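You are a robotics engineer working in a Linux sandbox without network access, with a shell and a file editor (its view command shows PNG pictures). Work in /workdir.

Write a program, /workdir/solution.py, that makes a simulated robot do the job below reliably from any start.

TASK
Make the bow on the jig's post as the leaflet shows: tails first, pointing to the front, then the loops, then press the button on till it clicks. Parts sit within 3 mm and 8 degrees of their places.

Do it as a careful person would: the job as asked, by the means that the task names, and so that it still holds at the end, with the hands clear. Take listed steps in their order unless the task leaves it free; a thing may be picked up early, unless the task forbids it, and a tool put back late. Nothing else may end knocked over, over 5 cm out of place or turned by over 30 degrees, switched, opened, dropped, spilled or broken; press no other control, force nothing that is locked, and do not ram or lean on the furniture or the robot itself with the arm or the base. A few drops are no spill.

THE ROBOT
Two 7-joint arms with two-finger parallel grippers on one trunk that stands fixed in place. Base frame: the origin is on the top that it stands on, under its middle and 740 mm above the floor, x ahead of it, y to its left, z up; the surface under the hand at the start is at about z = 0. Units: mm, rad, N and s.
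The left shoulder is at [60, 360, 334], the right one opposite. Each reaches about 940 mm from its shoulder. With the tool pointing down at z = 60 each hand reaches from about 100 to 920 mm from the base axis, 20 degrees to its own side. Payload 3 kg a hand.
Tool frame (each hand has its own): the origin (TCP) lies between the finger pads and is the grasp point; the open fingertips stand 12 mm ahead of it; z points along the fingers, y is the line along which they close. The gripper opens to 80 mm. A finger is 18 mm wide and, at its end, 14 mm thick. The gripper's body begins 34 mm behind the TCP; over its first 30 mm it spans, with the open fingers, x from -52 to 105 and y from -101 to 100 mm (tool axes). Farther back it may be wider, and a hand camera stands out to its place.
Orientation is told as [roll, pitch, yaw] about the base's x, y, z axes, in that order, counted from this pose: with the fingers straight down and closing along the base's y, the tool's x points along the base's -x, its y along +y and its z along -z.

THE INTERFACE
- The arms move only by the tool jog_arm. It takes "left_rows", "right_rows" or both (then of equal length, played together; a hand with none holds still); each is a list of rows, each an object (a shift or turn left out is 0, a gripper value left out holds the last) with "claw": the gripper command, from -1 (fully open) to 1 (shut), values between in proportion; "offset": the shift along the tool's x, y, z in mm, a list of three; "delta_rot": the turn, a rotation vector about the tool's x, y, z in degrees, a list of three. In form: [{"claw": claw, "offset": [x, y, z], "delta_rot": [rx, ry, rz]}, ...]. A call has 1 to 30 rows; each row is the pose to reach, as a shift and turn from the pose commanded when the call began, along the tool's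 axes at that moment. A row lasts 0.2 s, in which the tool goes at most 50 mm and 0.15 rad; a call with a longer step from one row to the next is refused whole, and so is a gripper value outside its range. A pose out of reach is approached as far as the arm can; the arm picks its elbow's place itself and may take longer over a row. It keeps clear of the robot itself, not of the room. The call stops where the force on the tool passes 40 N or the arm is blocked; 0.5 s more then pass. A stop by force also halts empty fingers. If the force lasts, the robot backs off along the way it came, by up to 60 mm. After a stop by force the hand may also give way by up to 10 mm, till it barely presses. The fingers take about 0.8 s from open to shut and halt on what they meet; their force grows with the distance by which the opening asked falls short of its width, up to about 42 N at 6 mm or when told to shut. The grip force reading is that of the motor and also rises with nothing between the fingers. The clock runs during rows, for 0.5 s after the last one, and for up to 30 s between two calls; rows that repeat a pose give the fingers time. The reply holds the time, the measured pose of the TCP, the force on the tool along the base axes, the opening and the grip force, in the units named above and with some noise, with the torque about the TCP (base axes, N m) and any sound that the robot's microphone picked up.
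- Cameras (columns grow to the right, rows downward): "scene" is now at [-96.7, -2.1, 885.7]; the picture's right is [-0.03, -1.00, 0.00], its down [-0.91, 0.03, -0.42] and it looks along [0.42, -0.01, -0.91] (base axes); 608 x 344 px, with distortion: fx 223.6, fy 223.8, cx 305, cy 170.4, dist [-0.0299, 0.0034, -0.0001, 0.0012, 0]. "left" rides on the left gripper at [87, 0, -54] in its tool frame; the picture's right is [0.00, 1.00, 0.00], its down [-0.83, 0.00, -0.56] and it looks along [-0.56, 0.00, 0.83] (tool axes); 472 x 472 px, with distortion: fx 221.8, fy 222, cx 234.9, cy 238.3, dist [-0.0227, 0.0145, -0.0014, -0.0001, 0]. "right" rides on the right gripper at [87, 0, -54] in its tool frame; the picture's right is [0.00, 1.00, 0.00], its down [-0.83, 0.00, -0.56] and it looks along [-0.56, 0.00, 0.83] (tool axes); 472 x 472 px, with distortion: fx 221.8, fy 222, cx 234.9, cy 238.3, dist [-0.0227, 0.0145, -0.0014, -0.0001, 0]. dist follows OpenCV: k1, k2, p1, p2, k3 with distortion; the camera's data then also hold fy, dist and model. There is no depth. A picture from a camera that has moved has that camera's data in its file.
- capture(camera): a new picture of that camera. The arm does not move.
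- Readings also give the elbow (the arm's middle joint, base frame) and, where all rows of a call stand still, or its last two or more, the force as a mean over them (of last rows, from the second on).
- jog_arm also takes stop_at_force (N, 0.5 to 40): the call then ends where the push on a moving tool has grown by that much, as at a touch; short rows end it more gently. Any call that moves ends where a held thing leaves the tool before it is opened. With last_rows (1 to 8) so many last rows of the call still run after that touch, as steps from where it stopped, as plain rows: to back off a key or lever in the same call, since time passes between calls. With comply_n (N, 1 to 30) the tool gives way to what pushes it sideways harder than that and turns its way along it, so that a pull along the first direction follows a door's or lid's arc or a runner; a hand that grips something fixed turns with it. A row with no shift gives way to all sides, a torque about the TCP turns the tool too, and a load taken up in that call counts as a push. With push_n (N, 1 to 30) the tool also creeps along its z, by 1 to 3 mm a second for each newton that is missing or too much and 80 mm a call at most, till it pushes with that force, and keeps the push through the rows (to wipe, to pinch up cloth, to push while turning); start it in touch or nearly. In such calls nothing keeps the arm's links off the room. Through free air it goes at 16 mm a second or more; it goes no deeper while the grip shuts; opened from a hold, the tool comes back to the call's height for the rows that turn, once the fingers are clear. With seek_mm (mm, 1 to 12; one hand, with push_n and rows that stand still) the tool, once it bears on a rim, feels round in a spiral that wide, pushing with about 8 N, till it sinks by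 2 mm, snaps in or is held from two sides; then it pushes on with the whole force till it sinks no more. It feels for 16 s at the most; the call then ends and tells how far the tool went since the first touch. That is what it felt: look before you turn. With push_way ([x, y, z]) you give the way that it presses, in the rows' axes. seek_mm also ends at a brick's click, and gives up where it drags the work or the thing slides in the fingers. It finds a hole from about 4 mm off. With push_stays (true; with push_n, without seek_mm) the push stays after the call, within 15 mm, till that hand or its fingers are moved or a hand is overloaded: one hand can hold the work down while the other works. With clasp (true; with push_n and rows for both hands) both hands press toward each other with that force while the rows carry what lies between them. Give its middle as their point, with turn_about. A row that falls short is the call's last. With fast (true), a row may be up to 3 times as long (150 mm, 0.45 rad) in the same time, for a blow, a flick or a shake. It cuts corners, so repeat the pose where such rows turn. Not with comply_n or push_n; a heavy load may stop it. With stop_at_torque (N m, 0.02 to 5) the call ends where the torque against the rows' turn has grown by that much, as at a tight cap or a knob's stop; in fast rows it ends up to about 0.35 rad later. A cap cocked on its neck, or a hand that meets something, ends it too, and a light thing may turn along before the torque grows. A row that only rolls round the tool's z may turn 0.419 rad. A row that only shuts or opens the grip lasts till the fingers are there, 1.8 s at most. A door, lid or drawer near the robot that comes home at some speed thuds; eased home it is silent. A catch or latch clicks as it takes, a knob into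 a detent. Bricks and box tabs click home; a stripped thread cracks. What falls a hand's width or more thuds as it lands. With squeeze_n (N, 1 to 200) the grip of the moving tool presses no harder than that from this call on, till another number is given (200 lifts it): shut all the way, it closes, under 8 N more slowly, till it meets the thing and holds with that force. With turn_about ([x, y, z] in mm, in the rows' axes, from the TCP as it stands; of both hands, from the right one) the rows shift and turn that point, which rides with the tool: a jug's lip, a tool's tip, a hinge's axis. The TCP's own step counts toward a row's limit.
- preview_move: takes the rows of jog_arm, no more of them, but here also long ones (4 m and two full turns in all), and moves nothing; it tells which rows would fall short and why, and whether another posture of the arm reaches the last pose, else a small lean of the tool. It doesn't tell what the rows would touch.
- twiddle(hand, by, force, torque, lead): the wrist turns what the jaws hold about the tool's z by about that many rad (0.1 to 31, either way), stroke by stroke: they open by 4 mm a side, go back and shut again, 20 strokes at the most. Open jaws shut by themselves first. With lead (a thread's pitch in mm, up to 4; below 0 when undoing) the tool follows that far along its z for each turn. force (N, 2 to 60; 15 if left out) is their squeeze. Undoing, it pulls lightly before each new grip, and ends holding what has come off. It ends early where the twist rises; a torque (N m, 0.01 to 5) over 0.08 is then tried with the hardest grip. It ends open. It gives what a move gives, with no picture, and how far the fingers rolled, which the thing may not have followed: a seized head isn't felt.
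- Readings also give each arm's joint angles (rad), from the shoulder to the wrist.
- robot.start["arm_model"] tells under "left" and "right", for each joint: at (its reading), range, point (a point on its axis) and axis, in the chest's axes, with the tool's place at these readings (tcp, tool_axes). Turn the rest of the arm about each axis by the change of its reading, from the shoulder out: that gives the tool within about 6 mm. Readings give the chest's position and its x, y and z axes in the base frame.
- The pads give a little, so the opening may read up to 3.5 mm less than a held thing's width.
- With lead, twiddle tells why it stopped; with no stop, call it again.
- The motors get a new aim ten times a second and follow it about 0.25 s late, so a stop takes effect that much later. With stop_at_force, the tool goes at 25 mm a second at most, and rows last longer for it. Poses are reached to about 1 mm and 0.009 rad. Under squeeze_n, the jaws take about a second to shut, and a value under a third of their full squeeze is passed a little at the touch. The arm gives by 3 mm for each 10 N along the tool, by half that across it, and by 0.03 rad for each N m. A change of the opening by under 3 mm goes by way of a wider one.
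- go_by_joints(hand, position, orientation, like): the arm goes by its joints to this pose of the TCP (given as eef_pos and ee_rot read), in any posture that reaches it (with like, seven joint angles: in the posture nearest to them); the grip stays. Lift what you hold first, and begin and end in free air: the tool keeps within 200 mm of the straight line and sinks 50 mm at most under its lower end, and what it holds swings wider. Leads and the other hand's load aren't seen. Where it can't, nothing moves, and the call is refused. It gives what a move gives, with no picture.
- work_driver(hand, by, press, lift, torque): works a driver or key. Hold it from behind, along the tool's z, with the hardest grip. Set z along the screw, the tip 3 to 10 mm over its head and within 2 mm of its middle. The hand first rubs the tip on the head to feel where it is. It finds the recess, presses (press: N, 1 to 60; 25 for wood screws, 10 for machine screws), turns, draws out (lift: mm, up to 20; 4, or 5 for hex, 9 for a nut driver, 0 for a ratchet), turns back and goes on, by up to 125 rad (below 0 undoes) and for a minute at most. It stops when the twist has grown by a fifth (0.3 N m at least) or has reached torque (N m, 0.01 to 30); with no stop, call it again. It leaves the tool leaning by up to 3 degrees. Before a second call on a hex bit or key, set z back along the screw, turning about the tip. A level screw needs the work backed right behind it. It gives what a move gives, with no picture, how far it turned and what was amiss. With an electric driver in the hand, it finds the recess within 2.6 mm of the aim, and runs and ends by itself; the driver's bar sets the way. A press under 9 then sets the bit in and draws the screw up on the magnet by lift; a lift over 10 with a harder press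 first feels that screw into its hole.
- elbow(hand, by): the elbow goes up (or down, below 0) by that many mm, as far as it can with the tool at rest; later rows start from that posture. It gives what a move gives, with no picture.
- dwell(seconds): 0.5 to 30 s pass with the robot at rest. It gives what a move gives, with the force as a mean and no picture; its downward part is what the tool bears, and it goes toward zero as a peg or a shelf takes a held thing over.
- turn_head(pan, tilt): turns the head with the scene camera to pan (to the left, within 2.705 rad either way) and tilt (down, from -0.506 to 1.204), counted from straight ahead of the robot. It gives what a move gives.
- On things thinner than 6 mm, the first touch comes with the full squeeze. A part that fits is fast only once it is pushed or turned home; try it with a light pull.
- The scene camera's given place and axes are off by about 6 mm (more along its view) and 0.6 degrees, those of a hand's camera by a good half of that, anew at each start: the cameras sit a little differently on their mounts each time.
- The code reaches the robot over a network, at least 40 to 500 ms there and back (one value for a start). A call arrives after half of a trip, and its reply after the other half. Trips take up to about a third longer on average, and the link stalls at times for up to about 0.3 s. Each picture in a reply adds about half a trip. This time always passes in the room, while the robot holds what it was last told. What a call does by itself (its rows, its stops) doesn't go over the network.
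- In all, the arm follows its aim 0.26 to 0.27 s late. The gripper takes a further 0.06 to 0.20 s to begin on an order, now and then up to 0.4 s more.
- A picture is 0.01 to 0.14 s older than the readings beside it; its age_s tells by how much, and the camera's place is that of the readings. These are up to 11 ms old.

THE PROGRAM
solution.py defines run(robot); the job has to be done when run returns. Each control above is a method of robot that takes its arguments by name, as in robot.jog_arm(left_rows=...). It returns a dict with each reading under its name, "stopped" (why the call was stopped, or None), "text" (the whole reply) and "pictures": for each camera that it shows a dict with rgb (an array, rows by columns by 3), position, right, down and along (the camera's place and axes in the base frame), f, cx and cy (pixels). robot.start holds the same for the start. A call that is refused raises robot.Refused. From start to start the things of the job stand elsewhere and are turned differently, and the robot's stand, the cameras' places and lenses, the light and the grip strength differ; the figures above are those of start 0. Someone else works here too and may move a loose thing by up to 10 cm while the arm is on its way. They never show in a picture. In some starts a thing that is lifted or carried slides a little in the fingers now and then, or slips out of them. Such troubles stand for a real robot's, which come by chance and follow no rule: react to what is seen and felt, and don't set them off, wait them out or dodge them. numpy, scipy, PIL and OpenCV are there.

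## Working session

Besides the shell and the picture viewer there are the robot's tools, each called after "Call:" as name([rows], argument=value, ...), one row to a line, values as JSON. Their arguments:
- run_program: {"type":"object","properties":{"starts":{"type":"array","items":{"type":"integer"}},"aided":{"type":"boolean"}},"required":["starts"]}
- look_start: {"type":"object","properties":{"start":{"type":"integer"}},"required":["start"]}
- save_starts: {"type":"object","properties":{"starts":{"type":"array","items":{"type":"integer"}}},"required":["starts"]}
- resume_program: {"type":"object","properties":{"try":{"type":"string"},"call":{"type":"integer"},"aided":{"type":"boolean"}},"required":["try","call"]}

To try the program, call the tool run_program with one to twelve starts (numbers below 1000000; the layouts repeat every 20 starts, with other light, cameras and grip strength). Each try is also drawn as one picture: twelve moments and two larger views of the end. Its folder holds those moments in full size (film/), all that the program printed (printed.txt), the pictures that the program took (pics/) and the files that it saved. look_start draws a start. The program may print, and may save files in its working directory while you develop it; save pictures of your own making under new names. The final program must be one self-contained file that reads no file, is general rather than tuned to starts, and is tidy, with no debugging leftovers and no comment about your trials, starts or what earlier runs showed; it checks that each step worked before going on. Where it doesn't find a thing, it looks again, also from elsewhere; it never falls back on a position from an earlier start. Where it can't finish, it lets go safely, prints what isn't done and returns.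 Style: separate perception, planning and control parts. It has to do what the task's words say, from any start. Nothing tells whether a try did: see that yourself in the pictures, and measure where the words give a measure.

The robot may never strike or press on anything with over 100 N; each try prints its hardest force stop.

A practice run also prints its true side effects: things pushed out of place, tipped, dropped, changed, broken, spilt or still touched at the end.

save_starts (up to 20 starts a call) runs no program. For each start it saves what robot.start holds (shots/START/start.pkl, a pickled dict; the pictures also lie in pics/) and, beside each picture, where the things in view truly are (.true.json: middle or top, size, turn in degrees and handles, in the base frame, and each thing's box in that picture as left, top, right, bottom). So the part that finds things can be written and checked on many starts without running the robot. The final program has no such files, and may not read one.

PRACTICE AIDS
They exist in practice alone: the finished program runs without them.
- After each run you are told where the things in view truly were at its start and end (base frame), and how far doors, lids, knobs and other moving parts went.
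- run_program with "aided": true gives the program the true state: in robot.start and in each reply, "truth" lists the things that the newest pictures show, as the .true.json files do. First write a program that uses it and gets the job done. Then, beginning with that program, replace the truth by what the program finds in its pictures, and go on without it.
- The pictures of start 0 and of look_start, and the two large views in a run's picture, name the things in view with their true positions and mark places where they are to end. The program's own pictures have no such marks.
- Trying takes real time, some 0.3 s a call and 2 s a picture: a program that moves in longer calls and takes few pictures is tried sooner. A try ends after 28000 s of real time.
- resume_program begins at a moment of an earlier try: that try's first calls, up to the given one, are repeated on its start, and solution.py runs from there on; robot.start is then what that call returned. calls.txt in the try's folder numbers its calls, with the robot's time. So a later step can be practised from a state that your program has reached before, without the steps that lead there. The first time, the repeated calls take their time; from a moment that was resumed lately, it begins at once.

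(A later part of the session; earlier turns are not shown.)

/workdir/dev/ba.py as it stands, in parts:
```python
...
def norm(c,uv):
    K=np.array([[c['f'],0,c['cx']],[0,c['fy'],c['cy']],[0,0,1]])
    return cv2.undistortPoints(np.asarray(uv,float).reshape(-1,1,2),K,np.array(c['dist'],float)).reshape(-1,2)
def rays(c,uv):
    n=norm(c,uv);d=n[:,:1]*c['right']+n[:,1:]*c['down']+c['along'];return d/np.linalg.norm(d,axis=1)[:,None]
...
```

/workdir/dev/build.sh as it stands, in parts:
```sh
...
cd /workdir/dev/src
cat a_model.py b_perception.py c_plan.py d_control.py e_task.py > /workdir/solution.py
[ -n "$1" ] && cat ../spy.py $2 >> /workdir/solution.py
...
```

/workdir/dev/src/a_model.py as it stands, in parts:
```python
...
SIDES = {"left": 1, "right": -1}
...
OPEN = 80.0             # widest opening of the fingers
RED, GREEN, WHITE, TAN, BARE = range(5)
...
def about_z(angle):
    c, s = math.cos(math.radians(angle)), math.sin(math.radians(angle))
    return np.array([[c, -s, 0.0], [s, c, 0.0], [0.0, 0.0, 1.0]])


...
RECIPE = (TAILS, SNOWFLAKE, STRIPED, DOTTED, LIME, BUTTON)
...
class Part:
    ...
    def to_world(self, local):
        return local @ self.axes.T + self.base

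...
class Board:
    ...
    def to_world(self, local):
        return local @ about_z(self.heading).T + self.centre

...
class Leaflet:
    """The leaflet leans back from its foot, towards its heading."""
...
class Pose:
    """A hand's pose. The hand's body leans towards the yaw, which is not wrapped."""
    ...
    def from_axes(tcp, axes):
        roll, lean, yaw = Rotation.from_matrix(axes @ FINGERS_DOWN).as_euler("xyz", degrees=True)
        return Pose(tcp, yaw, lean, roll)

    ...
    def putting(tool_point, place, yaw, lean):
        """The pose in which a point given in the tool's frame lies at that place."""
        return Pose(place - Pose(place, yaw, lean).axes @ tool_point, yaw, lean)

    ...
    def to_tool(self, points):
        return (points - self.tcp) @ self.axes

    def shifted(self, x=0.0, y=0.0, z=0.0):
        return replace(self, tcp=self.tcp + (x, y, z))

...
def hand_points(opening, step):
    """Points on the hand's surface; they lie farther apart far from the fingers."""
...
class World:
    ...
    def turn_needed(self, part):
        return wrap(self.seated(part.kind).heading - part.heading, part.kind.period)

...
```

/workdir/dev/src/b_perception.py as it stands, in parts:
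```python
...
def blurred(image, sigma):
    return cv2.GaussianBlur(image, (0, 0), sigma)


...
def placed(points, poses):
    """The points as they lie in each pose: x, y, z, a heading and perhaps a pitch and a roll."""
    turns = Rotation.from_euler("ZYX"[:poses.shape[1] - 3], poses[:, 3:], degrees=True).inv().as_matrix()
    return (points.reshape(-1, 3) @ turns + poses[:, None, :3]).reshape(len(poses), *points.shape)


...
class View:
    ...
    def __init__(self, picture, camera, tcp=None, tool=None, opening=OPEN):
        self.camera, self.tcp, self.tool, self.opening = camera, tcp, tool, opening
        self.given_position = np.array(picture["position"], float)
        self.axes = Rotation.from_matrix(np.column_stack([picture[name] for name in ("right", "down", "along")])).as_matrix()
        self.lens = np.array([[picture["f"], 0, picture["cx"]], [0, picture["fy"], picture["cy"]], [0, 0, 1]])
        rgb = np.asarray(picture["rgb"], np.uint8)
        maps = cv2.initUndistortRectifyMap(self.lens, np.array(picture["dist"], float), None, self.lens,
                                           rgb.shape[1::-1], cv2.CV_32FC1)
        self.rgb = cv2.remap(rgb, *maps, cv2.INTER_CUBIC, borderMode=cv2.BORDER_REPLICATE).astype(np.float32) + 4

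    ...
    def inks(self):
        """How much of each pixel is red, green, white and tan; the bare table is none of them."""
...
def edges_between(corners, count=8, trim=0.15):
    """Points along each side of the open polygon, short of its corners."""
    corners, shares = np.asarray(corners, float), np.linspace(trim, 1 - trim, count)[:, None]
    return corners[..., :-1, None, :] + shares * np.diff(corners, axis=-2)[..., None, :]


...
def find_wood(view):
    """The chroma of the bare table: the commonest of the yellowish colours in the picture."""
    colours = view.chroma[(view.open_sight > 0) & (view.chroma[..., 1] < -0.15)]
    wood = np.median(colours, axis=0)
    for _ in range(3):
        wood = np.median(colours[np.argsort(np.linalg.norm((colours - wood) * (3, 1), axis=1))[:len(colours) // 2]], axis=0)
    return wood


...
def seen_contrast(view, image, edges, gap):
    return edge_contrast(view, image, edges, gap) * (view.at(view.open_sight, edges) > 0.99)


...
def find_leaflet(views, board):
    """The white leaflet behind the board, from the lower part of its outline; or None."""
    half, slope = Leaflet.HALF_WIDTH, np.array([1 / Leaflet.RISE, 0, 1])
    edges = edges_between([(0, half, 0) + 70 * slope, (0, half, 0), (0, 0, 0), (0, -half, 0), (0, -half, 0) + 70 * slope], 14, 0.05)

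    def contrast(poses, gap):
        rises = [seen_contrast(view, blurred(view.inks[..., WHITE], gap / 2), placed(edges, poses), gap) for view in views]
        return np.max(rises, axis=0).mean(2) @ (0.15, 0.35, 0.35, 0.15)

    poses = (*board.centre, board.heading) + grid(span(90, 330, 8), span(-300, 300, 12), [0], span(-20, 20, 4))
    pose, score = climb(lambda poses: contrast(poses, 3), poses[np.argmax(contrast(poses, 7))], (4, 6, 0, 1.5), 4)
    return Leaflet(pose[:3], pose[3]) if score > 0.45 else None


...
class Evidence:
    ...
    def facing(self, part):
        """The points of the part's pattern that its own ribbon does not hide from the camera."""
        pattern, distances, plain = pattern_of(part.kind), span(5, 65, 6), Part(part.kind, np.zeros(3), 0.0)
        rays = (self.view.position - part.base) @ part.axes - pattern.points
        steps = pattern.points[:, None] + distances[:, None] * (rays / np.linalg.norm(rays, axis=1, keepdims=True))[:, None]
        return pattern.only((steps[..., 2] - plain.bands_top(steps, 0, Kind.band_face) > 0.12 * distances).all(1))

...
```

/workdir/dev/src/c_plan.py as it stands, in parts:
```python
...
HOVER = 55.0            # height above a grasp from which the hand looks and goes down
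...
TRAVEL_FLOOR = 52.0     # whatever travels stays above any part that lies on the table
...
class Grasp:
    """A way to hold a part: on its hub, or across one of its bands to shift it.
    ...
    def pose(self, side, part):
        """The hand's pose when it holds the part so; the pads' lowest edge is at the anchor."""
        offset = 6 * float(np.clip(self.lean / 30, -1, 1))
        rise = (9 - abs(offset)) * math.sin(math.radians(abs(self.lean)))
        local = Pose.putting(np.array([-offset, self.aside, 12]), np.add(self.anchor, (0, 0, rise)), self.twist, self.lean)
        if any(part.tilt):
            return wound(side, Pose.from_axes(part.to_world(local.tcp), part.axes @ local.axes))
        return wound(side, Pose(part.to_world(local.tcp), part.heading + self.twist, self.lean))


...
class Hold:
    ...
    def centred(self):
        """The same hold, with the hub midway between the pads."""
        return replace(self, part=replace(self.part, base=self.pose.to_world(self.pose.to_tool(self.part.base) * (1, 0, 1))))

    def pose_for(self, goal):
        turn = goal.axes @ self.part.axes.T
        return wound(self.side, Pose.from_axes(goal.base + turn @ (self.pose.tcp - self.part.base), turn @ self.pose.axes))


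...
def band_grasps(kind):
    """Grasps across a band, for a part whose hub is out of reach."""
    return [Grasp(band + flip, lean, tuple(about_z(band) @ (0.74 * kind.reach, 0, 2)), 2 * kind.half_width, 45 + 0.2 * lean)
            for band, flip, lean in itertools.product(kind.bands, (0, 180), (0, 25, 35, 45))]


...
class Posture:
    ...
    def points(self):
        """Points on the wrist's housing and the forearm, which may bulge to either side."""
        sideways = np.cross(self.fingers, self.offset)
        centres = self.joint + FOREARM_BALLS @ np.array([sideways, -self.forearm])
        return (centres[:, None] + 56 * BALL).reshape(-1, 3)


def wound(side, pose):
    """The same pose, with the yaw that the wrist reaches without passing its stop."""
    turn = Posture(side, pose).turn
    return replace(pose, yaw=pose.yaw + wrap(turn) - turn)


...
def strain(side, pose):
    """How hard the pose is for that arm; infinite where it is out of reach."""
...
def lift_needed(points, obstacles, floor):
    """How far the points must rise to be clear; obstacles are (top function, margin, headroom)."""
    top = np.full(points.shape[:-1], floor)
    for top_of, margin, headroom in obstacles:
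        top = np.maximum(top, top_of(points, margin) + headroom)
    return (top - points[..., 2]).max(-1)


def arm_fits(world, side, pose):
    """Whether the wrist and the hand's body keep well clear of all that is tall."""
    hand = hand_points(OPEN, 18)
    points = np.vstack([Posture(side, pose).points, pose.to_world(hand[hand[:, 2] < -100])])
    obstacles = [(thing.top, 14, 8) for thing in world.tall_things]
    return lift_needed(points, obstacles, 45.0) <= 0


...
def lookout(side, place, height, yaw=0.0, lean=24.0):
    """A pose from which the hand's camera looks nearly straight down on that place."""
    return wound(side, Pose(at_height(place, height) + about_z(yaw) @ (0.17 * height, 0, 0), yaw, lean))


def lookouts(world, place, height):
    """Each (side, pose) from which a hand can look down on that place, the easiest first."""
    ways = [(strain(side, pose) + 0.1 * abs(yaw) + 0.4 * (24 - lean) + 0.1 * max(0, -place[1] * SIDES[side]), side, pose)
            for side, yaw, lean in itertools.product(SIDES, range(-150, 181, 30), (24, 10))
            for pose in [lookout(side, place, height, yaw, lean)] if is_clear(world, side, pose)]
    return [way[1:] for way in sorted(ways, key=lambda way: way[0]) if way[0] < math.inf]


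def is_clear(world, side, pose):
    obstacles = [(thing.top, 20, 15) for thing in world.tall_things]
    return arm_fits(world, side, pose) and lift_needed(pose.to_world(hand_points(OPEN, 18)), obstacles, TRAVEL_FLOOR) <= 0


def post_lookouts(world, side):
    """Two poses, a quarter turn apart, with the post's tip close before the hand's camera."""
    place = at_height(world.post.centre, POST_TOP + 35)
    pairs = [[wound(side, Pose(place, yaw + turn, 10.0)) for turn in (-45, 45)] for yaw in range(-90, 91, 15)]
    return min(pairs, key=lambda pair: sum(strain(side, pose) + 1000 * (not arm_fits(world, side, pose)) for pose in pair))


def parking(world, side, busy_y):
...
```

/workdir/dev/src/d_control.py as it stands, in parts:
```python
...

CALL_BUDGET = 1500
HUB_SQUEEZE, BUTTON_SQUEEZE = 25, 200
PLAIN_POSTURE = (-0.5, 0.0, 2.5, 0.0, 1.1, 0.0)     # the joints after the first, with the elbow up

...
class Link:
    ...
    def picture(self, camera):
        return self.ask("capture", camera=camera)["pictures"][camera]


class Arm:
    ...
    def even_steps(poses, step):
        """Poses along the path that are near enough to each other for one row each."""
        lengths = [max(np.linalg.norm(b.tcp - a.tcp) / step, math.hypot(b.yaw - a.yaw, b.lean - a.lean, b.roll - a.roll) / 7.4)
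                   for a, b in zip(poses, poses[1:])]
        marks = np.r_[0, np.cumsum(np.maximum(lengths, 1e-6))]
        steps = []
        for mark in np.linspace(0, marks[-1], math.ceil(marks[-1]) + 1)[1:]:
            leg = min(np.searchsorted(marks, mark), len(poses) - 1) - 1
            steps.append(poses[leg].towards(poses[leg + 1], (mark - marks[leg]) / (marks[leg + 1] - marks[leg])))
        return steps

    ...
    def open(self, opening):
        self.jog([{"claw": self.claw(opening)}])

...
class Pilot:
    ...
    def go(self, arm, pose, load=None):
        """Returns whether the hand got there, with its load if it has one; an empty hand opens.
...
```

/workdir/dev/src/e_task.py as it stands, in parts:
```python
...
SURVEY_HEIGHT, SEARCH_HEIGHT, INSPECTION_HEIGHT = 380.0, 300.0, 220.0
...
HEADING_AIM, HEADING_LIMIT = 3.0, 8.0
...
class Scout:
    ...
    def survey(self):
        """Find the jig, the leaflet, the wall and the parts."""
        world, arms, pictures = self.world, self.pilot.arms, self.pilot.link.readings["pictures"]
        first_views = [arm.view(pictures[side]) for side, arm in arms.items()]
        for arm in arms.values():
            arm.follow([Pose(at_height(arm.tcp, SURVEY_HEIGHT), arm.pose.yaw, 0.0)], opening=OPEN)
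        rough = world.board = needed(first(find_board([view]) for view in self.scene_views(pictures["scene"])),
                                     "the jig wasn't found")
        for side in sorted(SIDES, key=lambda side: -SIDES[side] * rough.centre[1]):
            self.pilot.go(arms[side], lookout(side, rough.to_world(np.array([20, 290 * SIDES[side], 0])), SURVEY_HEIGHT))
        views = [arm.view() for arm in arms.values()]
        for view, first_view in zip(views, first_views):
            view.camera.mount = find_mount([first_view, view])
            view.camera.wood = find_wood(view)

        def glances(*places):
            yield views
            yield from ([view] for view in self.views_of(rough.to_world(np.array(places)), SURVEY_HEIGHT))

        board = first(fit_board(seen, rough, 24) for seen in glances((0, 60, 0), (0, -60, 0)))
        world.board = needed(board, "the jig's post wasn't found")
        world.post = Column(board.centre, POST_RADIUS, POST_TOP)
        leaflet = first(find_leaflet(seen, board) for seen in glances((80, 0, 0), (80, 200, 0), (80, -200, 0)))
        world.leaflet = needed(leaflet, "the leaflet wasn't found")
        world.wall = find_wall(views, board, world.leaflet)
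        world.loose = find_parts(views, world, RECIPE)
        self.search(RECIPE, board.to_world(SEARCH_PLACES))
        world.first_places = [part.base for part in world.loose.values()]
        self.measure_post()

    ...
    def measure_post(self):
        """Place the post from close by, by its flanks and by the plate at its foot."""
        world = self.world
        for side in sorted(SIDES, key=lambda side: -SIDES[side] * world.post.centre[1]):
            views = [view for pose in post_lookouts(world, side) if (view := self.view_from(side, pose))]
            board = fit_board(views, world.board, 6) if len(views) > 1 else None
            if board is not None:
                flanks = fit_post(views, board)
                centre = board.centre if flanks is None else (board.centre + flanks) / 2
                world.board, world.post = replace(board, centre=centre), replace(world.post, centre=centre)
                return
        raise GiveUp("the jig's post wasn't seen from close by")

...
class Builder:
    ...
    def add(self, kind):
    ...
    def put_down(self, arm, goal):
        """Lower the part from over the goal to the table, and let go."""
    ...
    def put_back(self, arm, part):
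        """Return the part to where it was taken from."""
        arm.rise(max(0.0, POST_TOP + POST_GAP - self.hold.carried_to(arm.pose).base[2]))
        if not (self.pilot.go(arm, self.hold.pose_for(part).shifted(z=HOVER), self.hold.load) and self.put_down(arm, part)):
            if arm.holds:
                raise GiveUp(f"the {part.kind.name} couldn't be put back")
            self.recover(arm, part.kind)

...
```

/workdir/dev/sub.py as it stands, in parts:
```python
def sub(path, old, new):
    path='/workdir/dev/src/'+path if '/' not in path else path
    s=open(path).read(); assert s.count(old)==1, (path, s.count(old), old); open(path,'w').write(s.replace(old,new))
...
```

```bash
cd /workdir; python3 - <<'E'
exec(open('/workdir/dev/sub.py').read())
b='b_perception.py'
sub(b,'''        self.axes = Rotation.from_matrix(np.column_stack([picture[name] for name in ("right", "down", "along")])).as_matrix()
''','''        given_axes = np.column_stack([picture[name] for name in ("right", "down", "along")])
        self.axes = Rotation.from_matrix(given_axes).as_matrix()
''')
sub(b,'''        wood = np.median(colours[np.argsort(np.linalg.norm((colours - wood) * (3, 1), axis=1))[:len(colours) // 2]], axis=0)
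''','''        nearest = np.argsort(np.linalg.norm((colours - wood) * (3, 1), axis=1))
        wood = np.median(colours[nearest[:len(colours) // 2]], axis=0)
''')
sub(b,'''    half, slope = Leaflet.HALF_WIDTH, np.array([1 / Leaflet.RISE, 0, 1])
    edges = edges_between([(0, half, 0) + 70 * slope, (0, half, 0), (0, 0, 0), (0, -half, 0), (0, -half, 0) + 70 * slope], 14, 0.05)
''','''    corner, side = np.array([0, Leaflet.HALF_WIDTH, 0]), 70 * np.array([1 / Leaflet.RISE, 0, 1])
    edges = edges_between([corner + side, corner, (0, 0, 0), -corner, -corner + side], 14, 0.05)
''')
sub(b,'''        rises = [seen_contrast(view, blurred(view.inks[..., WHITE], gap / 2), placed(edges, poses), gap) for view in views]
''','''        rises = [seen_contrast(view, blurred(view.inks[..., WHITE], gap / 2), placed(edges, poses), gap)
                 for view in views]
''')
sub(b,'''        steps = pattern.points[:, None] + distances[:, None] * (rays / np.linalg.norm(rays, axis=1, keepdims=True))[:, None]
''','''        rays /= np.linalg.norm(rays, axis=1, keepdims=True)
        steps = pattern.points[:, None] + distances[:, None] * rays[:, None]
''')
c='c_plan.py'
sub(c,'''        local = Pose.putting(np.array([-offset, self.aside, 12]), np.add(self.anchor, (0, 0, rise)), self.twist, self.lean)
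''','''        fingertips = np.array([-offset, self.aside, 12])
        local = Pose.putting(fingertips, np.add(self.anchor, (0, 0, rise)), self.twist, self.lean)
''')
sub(c,'''        return replace(self, part=replace(self.part, base=self.pose.to_world(self.pose.to_tool(self.part.base) * (1, 0, 1))))
''','''        base = self.pose.to_world(self.pose.to_tool(self.part.base) * (1, 0, 1))
        return replace(self, part=replace(self.part, base=base))
''')
sub(c,'''        return wound(self.side, Pose.from_axes(goal.base + turn @ (self.pose.tcp - self.part.base), turn @ self.pose.axes))
''','''        tcp = goal.base + turn @ (self.pose.tcp - self.part.base)
        return wound(self.side, Pose.from_axes(tcp, turn @ self.pose.axes))
''')
sub(c,'''    return [Grasp(band + flip, lean, tuple(about_z(band) @ (0.74 * kind.reach, 0, 2)), 2 * kind.half_width, 45 + 0.2 * lean)
''','''    anchor, width = (0.74 * kind.reach, 0, 2), 2 * kind.half_width
    return [Grasp(band + flip, lean, tuple(about_z(band) @ anchor), width, 45 + 0.2 * lean)
''')
sub(c,'''    ways = [(strain(side, pose) + 0.1 * abs(yaw) + 0.4 * (24 - lean) + 0.1 * max(0, -place[1] * SIDES[side]), side, pose)
            for side, yaw, lean in itertools.product(SIDES, range(-150, 181, 30), (24, 10))
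            for pose in [lookout(side, place, height, yaw, lean)] if is_clear(world, side, pose)]
    return [way[1:] for way in sorted(ways, key=lambda way: way[0]) if way[0] < math.inf]
''','''    ways = []
    for side, yaw, lean in itertools.product(SIDES, range(-150, 181, 30), (24, 10)):
        pose, crossing = lookout(side, place, height, yaw, lean), max(0, -place[1] * SIDES[side])
        cost = strain(side, pose) + 0.1 * abs(yaw) + 0.4 * (24 - lean) + 0.1 * crossing
        if cost < math.inf and is_clear(world, side, pose):
            ways.append((cost, side, pose))
    return [way[1:] for way in sorted(ways, key=lambda way: way[0])]
''')
sub(c,'''    obstacles = [(thing.top, 20, 15) for thing in world.tall_things]
    return arm_fits(world, side, pose) and lift_needed(pose.to_world(hand_points(OPEN, 18)), obstacles, TRAVEL_FLOOR) <= 0
''','''    hand, obstacles = pose.to_world(hand_points(OPEN, 18)), [(thing.top, 20, 15) for thing in world.tall_things]
    return arm_fits(world, side, pose) and lift_needed(hand, obstacles, TRAVEL_FLOOR) <= 0
''')
sub(c,'''    return min(pairs, key=lambda pair: sum(strain(side, pose) + 1000 * (not arm_fits(world, side, pose)) for pose in pair))
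''','''    return min(pairs, key=lambda pair: sum(strain(side, pose) + 1000 * (not arm_fits(world, side, pose))
                                           for pose in pair))
''')
sub('d_control.py','''        lengths = [max(np.linalg.norm(b.tcp - a.tcp) / step, math.hypot(b.yaw - a.yaw, b.lean - a.lean, b.roll - a.roll) / 7.4)
''','''        lengths = [max(np.linalg.norm(b.tcp - a.tcp) / step,
                       math.hypot(b.yaw - a.yaw, b.lean - a.lean, b.roll - a.roll) / ROW_TURN)
''')
sub('d_control.py','''CALL_BUDGET = 1500
''','''CALL_BUDGET = 1500
ROW_TURN = 7.4          # the longest turn in one row
''')
e='e_task.py'
sub(e,'''            self.pilot.go(arms[side], lookout(side, rough.to_world(np.array([20, 290 * SIDES[side], 0])), SURVEY_HEIGHT))
''','''            beside_jig = rough.to_world(np.array([20, 290 * SIDES[side], 0]))
            self.pilot.go(arms[side], lookout(side, beside_jig, SURVEY_HEIGHT))
''')
sub(e,'''        if not (self.pilot.go(arm, self.hold.pose_for(part).shifted(z=HOVER), self.hold.load) and self.put_down(arm, part)):
''','''        hover = self.hold.pose_for(part).shifted(z=HOVER)
        if not (self.pilot.go(arm, hover, self.hold.load) and self.put_down(arm, part)):
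''')
sub(e,'''        world = self.world
        return ([f"the {kind.name}: not on the post" for kind in RECIPE if kind not in world.stacked]
                + [f"the {kind.name}: turned by {world.turn_needed(part):.0f} degrees"
                   for kind, part in world.stacked.items() if kind.bands and abs(world.turn_needed(part)) > HEADING_LIMIT])
''','''        stacked = self.world.stacked
        turns = {kind: abs(self.world.turn_needed(part)) for kind, part in stacked.items() if kind.bands}
        return ([f"the {kind.name}: not on the post" for kind in RECIPE if kind not in stacked]
                + [f"the {kind.name}: {turn:.0f} degrees off" for kind, turn in turns.items() if turn > HEADING_LIMIT])
''')
E
dev/build.sh; timeout 60 python3 dev/lint.py; dev/build.sh dev
```

```text
1916 /workdir/solution.py
unused local banded_print along
unused run
long lines []
2023 /workdir/solution.py
```

Call:
run_program(starts=[122,110,111,112,114,115,116,117,118,119], aided=true)

```text
start 122: the program ran to its end; ended at 260 s after 179 calls; force stops 0; side effects: none; picture: runs/036_start122/film.png
truly, at the start (base frame, mm): banded ribbon tails middle [535.0, 641.0, 6.0], turned -132.0 degrees; snowflake ribbon loops middle [163.0, 548.0, 15.0], turned -91.0 degrees; red striped ribbon loops middle [159.0, 114.0, 15.0], turned -55.0 degrees; dotted ribbon loops middle [324.0, -4.0, 15.0], turned -82.0 degrees; small lime ribbon loops middle [454.0, 50.0, 20.0], turned -109.0 degrees; red bow button middle [585.0, -38.0, 17.0], turned -26.0 degrees; bow leaflet middle [620.0, 236.0, 133.0], turned -91.0 degrees
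truly, at the end (base frame, mm): banded ribbon tails middle [305.0, 321.0, 25.0], turned -90.0 degrees; snowflake ribbon loops middle [360.0, 320.0, 46.0], turned 120.0 degrees; red striped ribbon loops middle [360.0, 320.0, 58.0], turned 60.0 degrees; dotted ribbon loops middle [360.0, 320.0, 70.0], turned 0.0 degrees; small lime ribbon loops middle [360.0, 320.0, 87.0], turned -90.0 degrees; red bow button middle [360.0, 320.0, 96.0], turned -27.0 degrees
The bow is made.
true turns [0, 0, 0, 0, 0] calls 179

start 110: the program ran to its end; ended at 275 s after 209 calls; force stops 0; side effects: none; picture: runs/036_start110/film.png
truly, at the start (base frame, mm): banded ribbon tails middle [461.0, 483.0, 6.0], turned -101.0 degrees; snowflake ribbon loops middle [212.0, 430.0, 15.0], turned -63.0 degrees; red striped ribbon loops middle [212.0, -182.0, 15.0], turned -95.0 degrees; dotted ribbon loops middle [306.0, -195.0, 15.0], turned -82.0 degrees; small lime ribbon loops middle [470.0, -163.0, 20.0], turned -104.0 degrees; red bow button middle [390.0, -276.0, 17.0], turned -68.0 degrees; bow leaflet middle [642.0, 108.0, 133.0], turned -92.0 degrees; green bow back middle [360.0, 120.0, 51.0], turned -90.0 degrees
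truly, at the end (base frame, mm): banded ribbon tails middle [304.0, 120.0, 25.0], turned -90.0 degrees; snowflake ribbon loops middle [359.0, 120.0, 46.0], turned -61.0 degrees; red striped ribbon loops middle [360.0, 120.0, 58.0], turned -120.0 degrees; dotted ribbon loops middle [360.0, 120.0, 70.0], turned 179.0 degrees; small lime ribbon loops middle [360.0, 120.0, 87.0], turned -91.0 degrees; red bow button middle [360.0, 120.0, 96.0], turned -52.0 degrees
The bow is made.
true turns [0, -1, 0, -1, -1] calls 209 !take

start 111: the program ran to its end; ended at 244 s after 180 calls; force stops 0; side effects: none; picture: runs/036_start111/film.png
truly, at the start (base frame, mm): banded ribbon tails middle [454.0, 638.0, 6.0], turned -37.0 degrees; snowflake ribbon loops middle [195.0, 572.0, 15.0], turned -106.0 degrees; red striped ribbon loops middle [211.0, 51.0, 15.0], turned -107.0 degrees; dotted ribbon loops middle [338.0, -11.0, 15.0], turned -112.0 degrees; small lime ribbon loops middle [438.0, 99.0, 20.0], turned -91.0 degrees; red bow button middle [443.0, 1.0, 17.0], turned 0.0 degrees; bow leaflet middle [625.0, 287.0, 133.0], turned -97.0 degrees; green bow back middle [360.0, 320.0, 51.0], turned -90.0 degrees
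truly, at the end (base frame, mm): banded ribbon tails middle [304.0, 320.0, 25.0], turned -90.0 degrees; snowflake ribbon loops middle [359.0, 320.0, 46.0], turned 120.0 degrees; red striped ribbon loops middle [360.0, 320.0, 58.0], turned 60.0 degrees; dotted ribbon loops middle [360.0, 320.0, 70.0], turned 0.0 degrees; small lime ribbon loops middle [360.0, 321.0, 87.0], turned -90.0 degrees; red bow button middle [360.0, 320.0, 96.0], turned -30.0 degrees
The bow is made.
true turns [0, 0, 0, 0, 0] calls 180

start 112: the program ran to its end; ended at 347 s after 220 calls; force stops 0; side effects: none; picture: runs/036_start112/film.png
truly, at the start (base frame, mm): banded ribbon tails middle [433.0, 280.0, 6.0], turned -82.0 degrees; snowflake ribbon loops middle [219.0, 340.0, 15.0], turned -100.0 degrees; red striped ribbon loops middle [213.0, -260.0, 15.0], turned -81.0 degrees; dotted ribbon loops middle [327.0, -291.0, 15.0], turned -86.0 degrees; small lime ribbon loops middle [457.0, -230.0, 20.0], turned -97.0 degrees; red bow button middle [529.0, -329.0, 17.0], turned -67.0 degrees; bow leaflet middle [640.0, 38.0, 133.0], turned -87.0 degrees; green bow back middle [360.0, 20.0, 51.0], turned -90.0 degrees
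truly, at the end (base frame, mm): banded ribbon tails middle [305.0, 20.0, 25.0], turned -90.0 degrees; snowflake ribbon loops middle [360.0, 20.0, 46.0], turned 120.0 degrees; red striped ribbon loops middle [361.0, 20.0, 58.0], turned -119.0 degrees; dotted ribbon loops middle [361.0, 20.0, 70.0], turned -179.0 degrees; small lime ribbon loops middle [360.0, 20.0, 87.0], turned -90.0 degrees; red bow button middle [360.0, 20.0, 96.0], turned -66.0 degrees
The bow is made.
true turns [0, 0, 1, 1, 0] calls 220

start 114: the program ran to its end; ended at 224 s after 178 calls; force stops 0; side effects: none; picture: runs/036_start114/film.png
truly, at the start (base frame, mm): banded ribbon tails middle [551.0, 268.0, 6.0], turned 136.0 degrees; snowflake ribbon loops middle [348.0, 205.0, 15.0], turned -107.0 degrees; red striped ribbon loops middle [267.0, -375.0, 15.0], turned -99.0 degrees; dotted ribbon loops middle [372.0, -384.0, 15.0], turned -94.0 degrees; small lime ribbon loops middle [472.0, -317.0, 20.0], turned -137.0 degrees; red bow button middle [513.0, -426.0, 17.0], turned 85.0 degrees; bow leaflet middle [648.0, -78.0, 133.0], turned -93.0 degrees; green bow back middle [360.0, -80.0, 51.0], turned -90.0 degrees
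truly, at the end (base frame, mm): banded ribbon tails middle [305.0, -80.0, 25.0], turned -90.0 degrees; snowflake ribbon loops middle [359.0, -80.0, 46.0], turned -60.0 degrees; red striped ribbon loops middle [359.0, -80.0, 58.0], turned -120.0 degrees; dotted ribbon loops middle [360.0, -79.0, 70.0], turned 0.0 degrees; small lime ribbon loops middle [359.0, -79.0, 87.0], turned -91.0 degrees; red bow button middle [360.0, -80.0, 96.0], turned 100.0 degrees
The bow is made.
true turns [0, 0, 0, 0, -1] calls 178 !lower_to

start 115: the program ran to its end; ended at 295 s after 194 calls; force stops 0; side effects: none; picture: runs/036_start115/film.png
truly, at the start (base frame, mm): banded ribbon tails middle [443.0, 284.0, 6.0], turned 167.0 degrees; snowflake ribbon loops middle [247.0, 270.0, 15.0], turned -55.0 degrees; red striped ribbon loops middle [228.0, -430.0, 15.0], turned -89.0 degrees; dotted ribbon loops middle [316.0, -358.0, 15.0], turned -89.0 degrees; small lime ribbon loops middle [389.0, -335.0, 20.0], turned -77.0 degrees; red bow button middle [551.0, -420.0, 17.0], turned 73.0 degrees; bow leaflet middle [558.0, -48.0, 133.0], turned -94.0 degrees; green bow back middle [310.0, -80.0, 51.0], turned -90.0 degrees
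truly, at the end (base frame, mm): banded ribbon tails middle [255.0, -79.0, 25.0], turned -91.0 degrees; snowflake ribbon loops middle [310.0, -80.0, 46.0], turned -61.0 degrees; red striped ribbon loops middle [310.0, -79.0, 58.0], turned 60.0 degrees; dotted ribbon loops middle [310.0, -80.0, 70.0], turned 179.0 degrees; small lime ribbon loops middle [310.0, -80.0, 87.0], turned 89.0 degrees; red bow button middle [310.0, -80.0, 96.0], turned 73.0 degrees
The bow is made.
true turns [-1, -1, 0, -1, -1] calls 194

start 116: the program ran to its end; ended at 300 s after 196 calls; force stops 0; side effects: none; picture: runs/036_start116/film.png
truly, at the start (base frame, mm): banded ribbon tails middle [501.0, 53.0, 6.0], turned -177.0 degrees; snowflake ribbon loops middle [181.0, -80.0, 15.0], turned 69.0 degrees; red striped ribbon loops middle [205.0, -599.0, 15.0], turned -101.0 degrees; dotted ribbon loops middle [327.0, -557.0, 15.0], turned -106.0 degrees; small lime ribbon loops middle [438.0, -517.0, 20.0], turned -78.0 degrees; red bow button middle [509.0, -652.0, 17.0], turned -21.0 degrees; bow leaflet middle [602.0, -328.0, 133.0], turned -91.0 degrees; green bow back middle [360.0, -280.0, 51.0], turned -90.0 degrees
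truly, at the end (base frame, mm): banded ribbon tails middle [304.0, -280.0, 25.0], turned -90.0 degrees; snowflake ribbon loops middle [359.0, -280.0, 46.0], turned -60.0 degrees; red striped ribbon loops middle [360.0, -280.0, 58.0], turned 59.0 degrees; dotted ribbon loops middle [360.0, -280.0, 70.0], turned 0.0 degrees; small lime ribbon loops middle [359.0, -280.0, 87.0], turned 90.0 degrees; red bow button middle [360.0, -280.0, 96.0], turned -6.0 degrees
The bow is made.
true turns [0, 0, -1, 0, 0] calls 196

start 117: the program ran to its end; ended at 365 s after 246 calls; force stops 0; side effects: none; picture: runs/036_start117/film.png
truly, at the start (base frame, mm): banded ribbon tails middle [425.0, 305.0, 6.0], turned -86.0 degrees; snowflake ribbon loops middle [196.0, 219.0, 15.0], turned -103.0 degrees; red striped ribbon loops middle [193.0, -185.0, 15.0], turned -81.0 degrees; dotted ribbon loops middle [319.0, -273.0, 15.0], turned -98.0 degrees; small lime ribbon loops middle [448.0, -236.0, 20.0], turned -88.0 degrees; red bow button middle [410.0, -396.0, 17.0], turned 83.0 degrees; bow leaflet middle [637.0, 17.0, 133.0], turned -86.0 degrees; green bow back middle [360.0, 20.0, 51.0], turned -90.0 degrees
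truly, at the end (base frame, mm): banded ribbon tails middle [304.0, 20.0, 25.0], turned -89.0 degrees; snowflake ribbon loops middle [359.0, 20.0, 46.0], turned -60.0 degrees; red striped ribbon loops middle [359.0, 20.0, 58.0], turned -120.0 degrees; dotted ribbon loops middle [359.0, 20.0, 70.0], turned -180.0 degrees; small lime ribbon loops middle [360.0, 20.0, 87.0], turned -91.0 degrees; red bow button middle [360.0, 20.0, 96.0], turned 114.0 degrees
The bow is made.
true turns [1, 0, 0, 0, -1] calls 246 slip recover slip recover slip !go recover

start 118: the program ran to its end; ended at 247 s after 179 calls; force stops 0; side effects: none; picture: runs/036_start118/film.png
truly, at the start (base frame, mm): banded ribbon tails middle [457.0, 572.0, 6.0], turned -96.0 degrees; snowflake ribbon loops middle [183.0, 553.0, 15.0], turned -120.0 degrees; red striped ribbon loops middle [194.0, 65.0, 15.0], turned -97.0 degrees; dotted ribbon loops middle [311.0, 51.0, 15.0], turned -104.0 degrees; small lime ribbon loops middle [448.0, 85.0, 20.0], turned -95.0 degrees; red bow button middle [574.0, -39.0, 17.0], turned -122.0 degrees; green bow back middle [360.0, 320.0, 51.0], turned -90.0 degrees; bow leaflet middle [633.0, 245.0, 133.0], turned -86.0 degrees
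truly, at the end (base frame, mm): banded ribbon tails middle [304.0, 319.0, 25.0], turned -89.0 degrees; snowflake ribbon loops middle [359.0, 320.0, 46.0], turned 121.0 degrees; red striped ribbon loops middle [359.0, 320.0, 58.0], turned 61.0 degrees; dotted ribbon loops middle [359.0, 320.0, 70.0], turned 1.0 degrees; small lime ribbon loops middle [359.0, 320.0, 87.0], turned -90.0 degrees; red bow button middle [360.0, 320.0, 96.0], turned -121.0 degrees
The bow is made.
true turns [1, 1, 1, 1, 0] calls 179

start 119: the program ran to its end; ended at 293 s after 203 calls; force stops 0; side effects: none; picture: runs/036_start119/film.png
truly, at the start (base frame, mm): banded ribbon tails middle [549.0, 411.0, 6.0], turned -139.0 degrees; snowflake ribbon loops middle [263.0, 423.0, 15.0], turned -127.0 degrees; red striped ribbon loops middle [163.0, -133.0, 15.0], turned -91.0 degrees; dotted ribbon loops middle [300.0, -212.0, 15.0], turned -124.0 degrees; small lime ribbon loops middle [458.0, -162.0, 20.0], turned -98.0 degrees; red bow button middle [416.0, -272.0, 17.0], turned -79.0 degrees; bow leaflet middle [621.0, -6.0, 133.0], turned -97.0 degrees; green bow back middle [360.0, 120.0, 51.0], turned -90.0 degrees
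truly, at the end (base frame, mm): banded ribbon tails middle [305.0, 121.0, 25.0], turned -90.0 degrees; snowflake ribbon loops middle [361.0, 121.0, 46.0], turned 120.0 degrees; red striped ribbon loops middle [360.0, 121.0, 58.0], turned -120.0 degrees; dotted ribbon loops middle [360.0, 120.0, 70.0], turned -180.0 degrees; small lime ribbon loops middle [360.0, 120.0, 87.0], turned -90.0 degrees; red bow button middle [360.0, 120.0, 96.0], turned -64.0 degrees; bow leaflet middle [621.0, -6.0, 133.0], turned -97.0 degrees
The bow is made.
true turns [0, 0, 0, 0, 0] calls 203 find_again slide STOP seek
```

```bash
cd /workdir/runs; echo 110; grep -B14 -A12 "take -> False" 036_start110/trace.txt | cut -c1-190; echo 114; grep -B12 -A10 "lower_to -> False" 036_start114/trace.txt | cut -c1-190
```

```text
110
     = fit_post(Board[359.4 120.1   0. ] 0.2) -> [359.9 119.    0. ] 
 > add(tail) call 16
   > approach(tail[515.5 470.8   0. ] h349) call 16
     > hover(Plan(left 0/40 w22 post tail[359.7 119.5  19. ] h0 c3)) call 16
     < hover -> True 
     > recheck(left tail[515.5 470.8   0. ] h349) call 18
       pic 7 left call 19
       = find_parts([tail]) -> {tail[515.4 472.4   0. ] h350 ERR[-0.6  0.1  0.   0.8] tilt0} 
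     < recheck -> tail[515.4 472.4   0. ] h350 ERR[-0.6  0.1  0.   0.8] tilt0 
   < approach -> Plan(left 0/40 w22 post tail[359.7 119.5  19. ] h0 c3) 
   > lower_to(left Pose[518. 472.  17. -10.  40.   0.]) call 20
     = feel_down(left Pose[518. 472.  17. -10.  40.   0.] 4) -> 0.3 
   < lower_to -> True 
   > take(left Plan(left 0/40 w22 post tail[359.7 119.5  19. ] h0 c3)) call 24
   < take -> False 
   > approach(tail[515.4 472.4   0. ] h350) call 27
     > hover(Plan(left 0/45 w22 post tail[359.7 119.5  19. ] h0 c6)) call 27
     < hover -> True 
     > recheck(left tail[515.4 472.4   0. ] h350) call 29
       pic 8 left call 30
       = find_parts([tail]) -> {tail[438.6 525.7   0. ] h-8 ERR[-1.9 -0.5  0.   0.1] tilt0} 
     < recheck -> tail[438.6 525.7   0. ] h-8 ERR[-1.9 -0.5  0.   0.1] tilt0 
   > approach(tail[438.6 525.7   0. ] h-8) call 30
     > hover(Plan(left 0/40 w22 post tail[359.7 119.5  19. ] h0 c3)) call 30
     < hover -> True 
     > recheck(left tail[438.6 525.7   0. ] h-8) call 32
       pic 9 left call 33
114
 > add(tail) call 16
   > approach(tail[508.4 226.2   0. ] h226) call 16
     > hover(Plan(left 10/40 w22 post tail[360. -80.  19.] h0 c21)) call 16
     < hover -> True 
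     > recheck(left tail[508.4 226.2   0. ] h226) call 20
       pic 7 left call 21
       = find_parts([tail]) -> {tail[512.6 228.7   0. ] h226 ERR[0.5 1.  0.  0. ] tilt0} 
     < recheck -> tail[512.6 228.7   0. ] h226 ERR[0.5 1.  0.  0. ] tilt0 
   < approach -> Plan(left 10/40 w22 post tail[360. -80.  19.] h0 c21) 
   > lower_to(left Pose[ 511.  226.   17. -124.   40.    0.]) call 22
     = feel_down(left Pose[ 511.  226.   17. -124.   40.    0.] 4) -> 7.3 
        force [0.1, -0.4, 0.1] off [-0.1 -0.7  7.3] [0.55, 0.49, -0.119, 2.353, -1.323, 0.658, -0.49] stopped in row 6 (left hand): the force on the tool changed 
   < lower_to -> False 
   > approach(tail[512.6 228.7   0. ] h226) call 28
     > hover(Plan(left 10/35 w22 post tail[360. -80.  19.] h0 c24)) call 28
     < hover -> True 
     > recheck(left tail[512.6 228.7   0. ] h226) call 30
       pic 8 left call 31
       = find_parts([tail]) -> {tail[458.3 187.9   0. ] h225 ERR[-0.1  0.5  0.   0.1] tilt0} 
     < recheck -> tail[458.3 187.9   0. ] h225 ERR[-0.1  0.5  0.   0.1] tilt0 
   > approach(tail[458.3 187.9   0. ] h225) call 31
     > hover(Plan(left 10/40 w22 post tail[360. -80.  19.] h0 c16)) call 31
     < hover -> True 
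```

```bash
cd /workdir/runs; echo 117; grep -E "STOP|< approach|find_resting|> add|< find_again|< recheck" 036_start117/trace.txt | cut -c1-170; echo 119; grep -B16 -A8 "SEEK" 036_start119/trace.txt | cut -c1-200;  grep -B6 -A8 "> find_again" 036_start119/trace.txt | head -24| cut -c1-200; grep -h find_wall 036*/trace.txt | cut -c60-
```

```text
117
 > add(tail) call 16
     < recheck -> tail[479.8 308.7   0. ] h4 ERR[-1.1 -0.2  0.   0.3] tilt0 
   < approach -> Plan(left 0/25 w22 SHIFT tail[477.2 309.3   0. ] h34 c11) 
     < recheck -> tail[477.8 309.    0. ] h35 ERR[-1.1 -1.1  0.  -0.4] tilt0 
   < approach -> Plan(left 0/40 w22 post tail[359.5  20.   19. ] h0 c5) 
     STOP 47 stopped in row 7 (left hand): the held thing left the tool; the commanded pose is now the measured one
         = find_resting(tail [399.5 174.2   0. ]) -> tail[510.6 332.    0. ] h37 ERR[-2.1  1.3  0.   0.2] tilt0 
     < find_again -> tail[510.6 332.    0. ] h37 ERR[-2.1  1.3  0.   0.2] tilt0 
     < recheck -> tail[511.7 330.9   0. ] h38 ERR[-1.   0.2  0.   0.6] tilt0 
   < approach -> Plan(left 0/40 w22 post tail[359.5  20.   19. ] h0 c5) 
     STOP 71 stopped in row 7 (left hand): the held thing left the tool; the commanded pose is now the measured one
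         = find_resting(tail [382.2 187.1   0. ]) -> tail[451.7 325.1   0. ] h61 ERR[-1.6  0.6  0.  -0.6] tilt0 
     < find_again -> tail[451.7 325.1   0. ] h61 ERR[-1.6  0.6  0.  -0.6] tilt0 
     < recheck -> tail[452.5 324.3   0. ] h62 ERR[-0.8 -0.2  0.  -0.3] tilt0 
   < approach -> Plan(left 0/40 w22 post tail[359.5  20.   19. ] h0 c6) 
 > add(snow) call 105
     < recheck -> snow[196.2 219.    0. ] h77 ERR[ 0.2  0.   0.  -0.4] tilt0 
   < approach -> Plan(left 200/30 w22 post snow[359.5  20.   37.7] h120 c56) 
 > add(stri) call 128
     < recheck -> stri[ 192.9 -185.     0. ] h98 ERR[-0.1 -0.   0.  -0.6] tilt0 
   < approach -> Plan(right 0/30 w22 post stri[359.5  20.   45.5] h60 c20) 
 > add(dott) call 151
     < recheck -> dott[ 319.1 -273.5    0. ] h82 ERR[ 0.1 -0.5  0.  -0.1] tilt0 
   < approach -> Plan(right 0/25 w22 post dott[359.5  20.   57.5] h0 c10) 
 > add(lime) call 172
     < recheck -> lime[ 448.1 -236.4    0. ] h92 ERR[ 0.1 -0.4  0.   0. ] tilt0 
   < approach -> Plan(right 0/25 w22 post lime[359.5  20.   69.8] h90 c5) 
         STOP 184 stopped in row 1 (right hand): the held thing left the tool; the commanded pose is now the measured one
         = find_resting(lime [ 448.2 -236.2    0. ]) -> lime[ 447.7 -236.6    0. ] h92 ERR[-0.3  0.4  0.   1. ] tilt0 cpu 3
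     < find_again -> lime[ 447.7 -236.6    0. ] h92 ERR[-0.3  0.4  0.   1. ] tilt0 cpu 4
     < recheck -> lime[ 448.1 -236.7    0. ] h92 ERR[0.1 0.3 0.  0.9] tilt0 
   < approach -> Plan(right 0/25 w22 post lime[359.5  20.   69.8] h90 c5) 
 > add(butt) call 217
     < recheck -> butt[ 410.1 -396.7    0. ] h0 ERR[ 0.1 -0.7  0.  -0. ] tilt0 
   < approach -> Plan(right 0/15 w24 post butt[359.5  20.   79.5] h90 c3) 
119
     = feel_down(right Pose[ 417. -272.   25.   75.   15.    0.] 4) -> 0.3 
   < lower_to -> True 
   > take(right Plan(right 0/15 w24 post butt[360.  120.3  79.5] h90 c2)) call 183
     pic 34 right call 185
     = measure_part(butt[ 417.3 -272.7    0. ] h75) -> butt[ 417.5 -272.8    0. ] h75 ERR[ 0.5 -0.8  0.   0. ] tilt0 
   < take -> True 
   > carry(right Plan(right 0/15 w24 post butt[360.  120.3  79.5] h90 c2)) call 185
   < carry -> True 
   > seat(right Plan(right 0/15 w24 post butt[360.  120.3  79.5] h90 c2)) call 188
     > thread(right Pose[360. 121. 105.  90.  15.  -0.] Plan(right 0/15 w24 post butt[360.  120.3  79.5] h90 c2)) call 189
       = feel_down(right Pose[360. 121. 105.  90.  15.  -0.] 3.5 3) -> 12.0 
          force [0.4, 0.2, 0.9] off [ 0.9  1.4 12. ] [0.709, 0.504, 0.358, 1.957, -0.37, 0.97, -0.288] stopped in row 4 (right hand): the force on the tool changed
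       = feel_down(right Pose[360. 121. 105.  90.  15.  -0.] 10 2) -> 11.0 
          force [0.1, -0.2, -0.7] off [ 0.8  1.  11. ] [0.71, 0.506, 0.356, 1.96, -0.372, 0.967, -0.286] stopped in row 5 (right hand): the force on the tool changed
       STOP 192 stopped in row 1 (right hand): it sank and bears again, or is held from two sides; the commanded pose is now the measured one
       ['heard: snap']
       SEEK time_s: 276.9 left_eef_pos: [405.8, 519.9, 339.2] left_ee_rot: [0.0, 0.002, 0.433] left_wrist_force: [-0.1, 0.0, 0.3] left_mean force: [0.09, -0.1, 0.17] left_ft_torque: [0.03, -0.01, -0.0
       = feel_down(right Pose[360. 121. 105.  90.  15.  -0.] 10 2) -> 0.6 
     < thread -> True 
     > press_home(right) call 193
     < press_home -> True 
   < seat -> True 
   > align(butt) call 196
 > review_bow() call 196
   pic 35 left call 201
     < recheck -> lime[ 458.1 -162.4    0. ] h83 ERR[ 0.1 -0.4  0.   1.2] tilt0 
   < approach -> Plan(left 270/-15 w0 SHIFT lime[ 415.9 -157.6    0. ] h83 c7) 
   > lower_to(left Pose[ 482. -165.   20.   -7.  -15.    0.]) call 134
     = feel_down(left Pose[ 482. -165.   20.   -7.  -15.    0.] 4) -> -0.5 
   < lower_to -> True 
   > slide(left Plan(left 270/-15 w0 SHIFT lime[ 415.9 -157.6    0. ] h83 c7)) call 139
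     > find_again(lime [ 415.9 -157.6    0. ]) call 142
       > inspect(lime [ 415.9 -157.6    0. ]) call 142
         pic 27 right call 147
         pic 28 right call 150
         = find_resting(lime [ 415.9 -157.6    0. ]) -> lime[ 413.4 -158.7    0. ] h81 ERR[-1.6  0.3  0.   0.6] tilt0 cpu 3
       < inspect -> lime[ 413.4 -158.7    0. ] h81 ERR[-1.6  0.3  0.   0.6] tilt0 cpu 3
     < find_again -> lime[ 413.4 -158.7    0. ] h81 ERR[-1.6  0.3  0.   0.6] tilt0 cpu 3
   < slide -> True cpu 3
   > approach(lime[ 413.4 -158.7    0. ] h81) call 150
111.4   0. ] -1.6) -> Wall[780.2 116.5   0. ] 
296.1   0. ] -6.9) -> Wall[780.4 316.6   0. ] 
 32.6   0. ] 3.1) -> Wall[779.1  18.2   0. ] 
74.5   0. ] -2.8) -> Wall[775.6 -77.9   0. ] 
-38.2   0. ] -4.5) -> Wall[727.4 -78.2   0. ] 
4.9 -326.9    0. ] -0.8) -> Wall[ 782.6 -282.4    0. ] 
12.2   0. ] 3.8) -> Wall[782.5  22.2   0. ] 
40.4   0. ] 4.6) -> Wall[777.2 322.5   0. ] 
  5.    0. ] -7.0) -> Wall[777.3 120.3   0. ] 
38.4   0. ] -0.9) -> Wall[783.4 323.5   0. ] 
```

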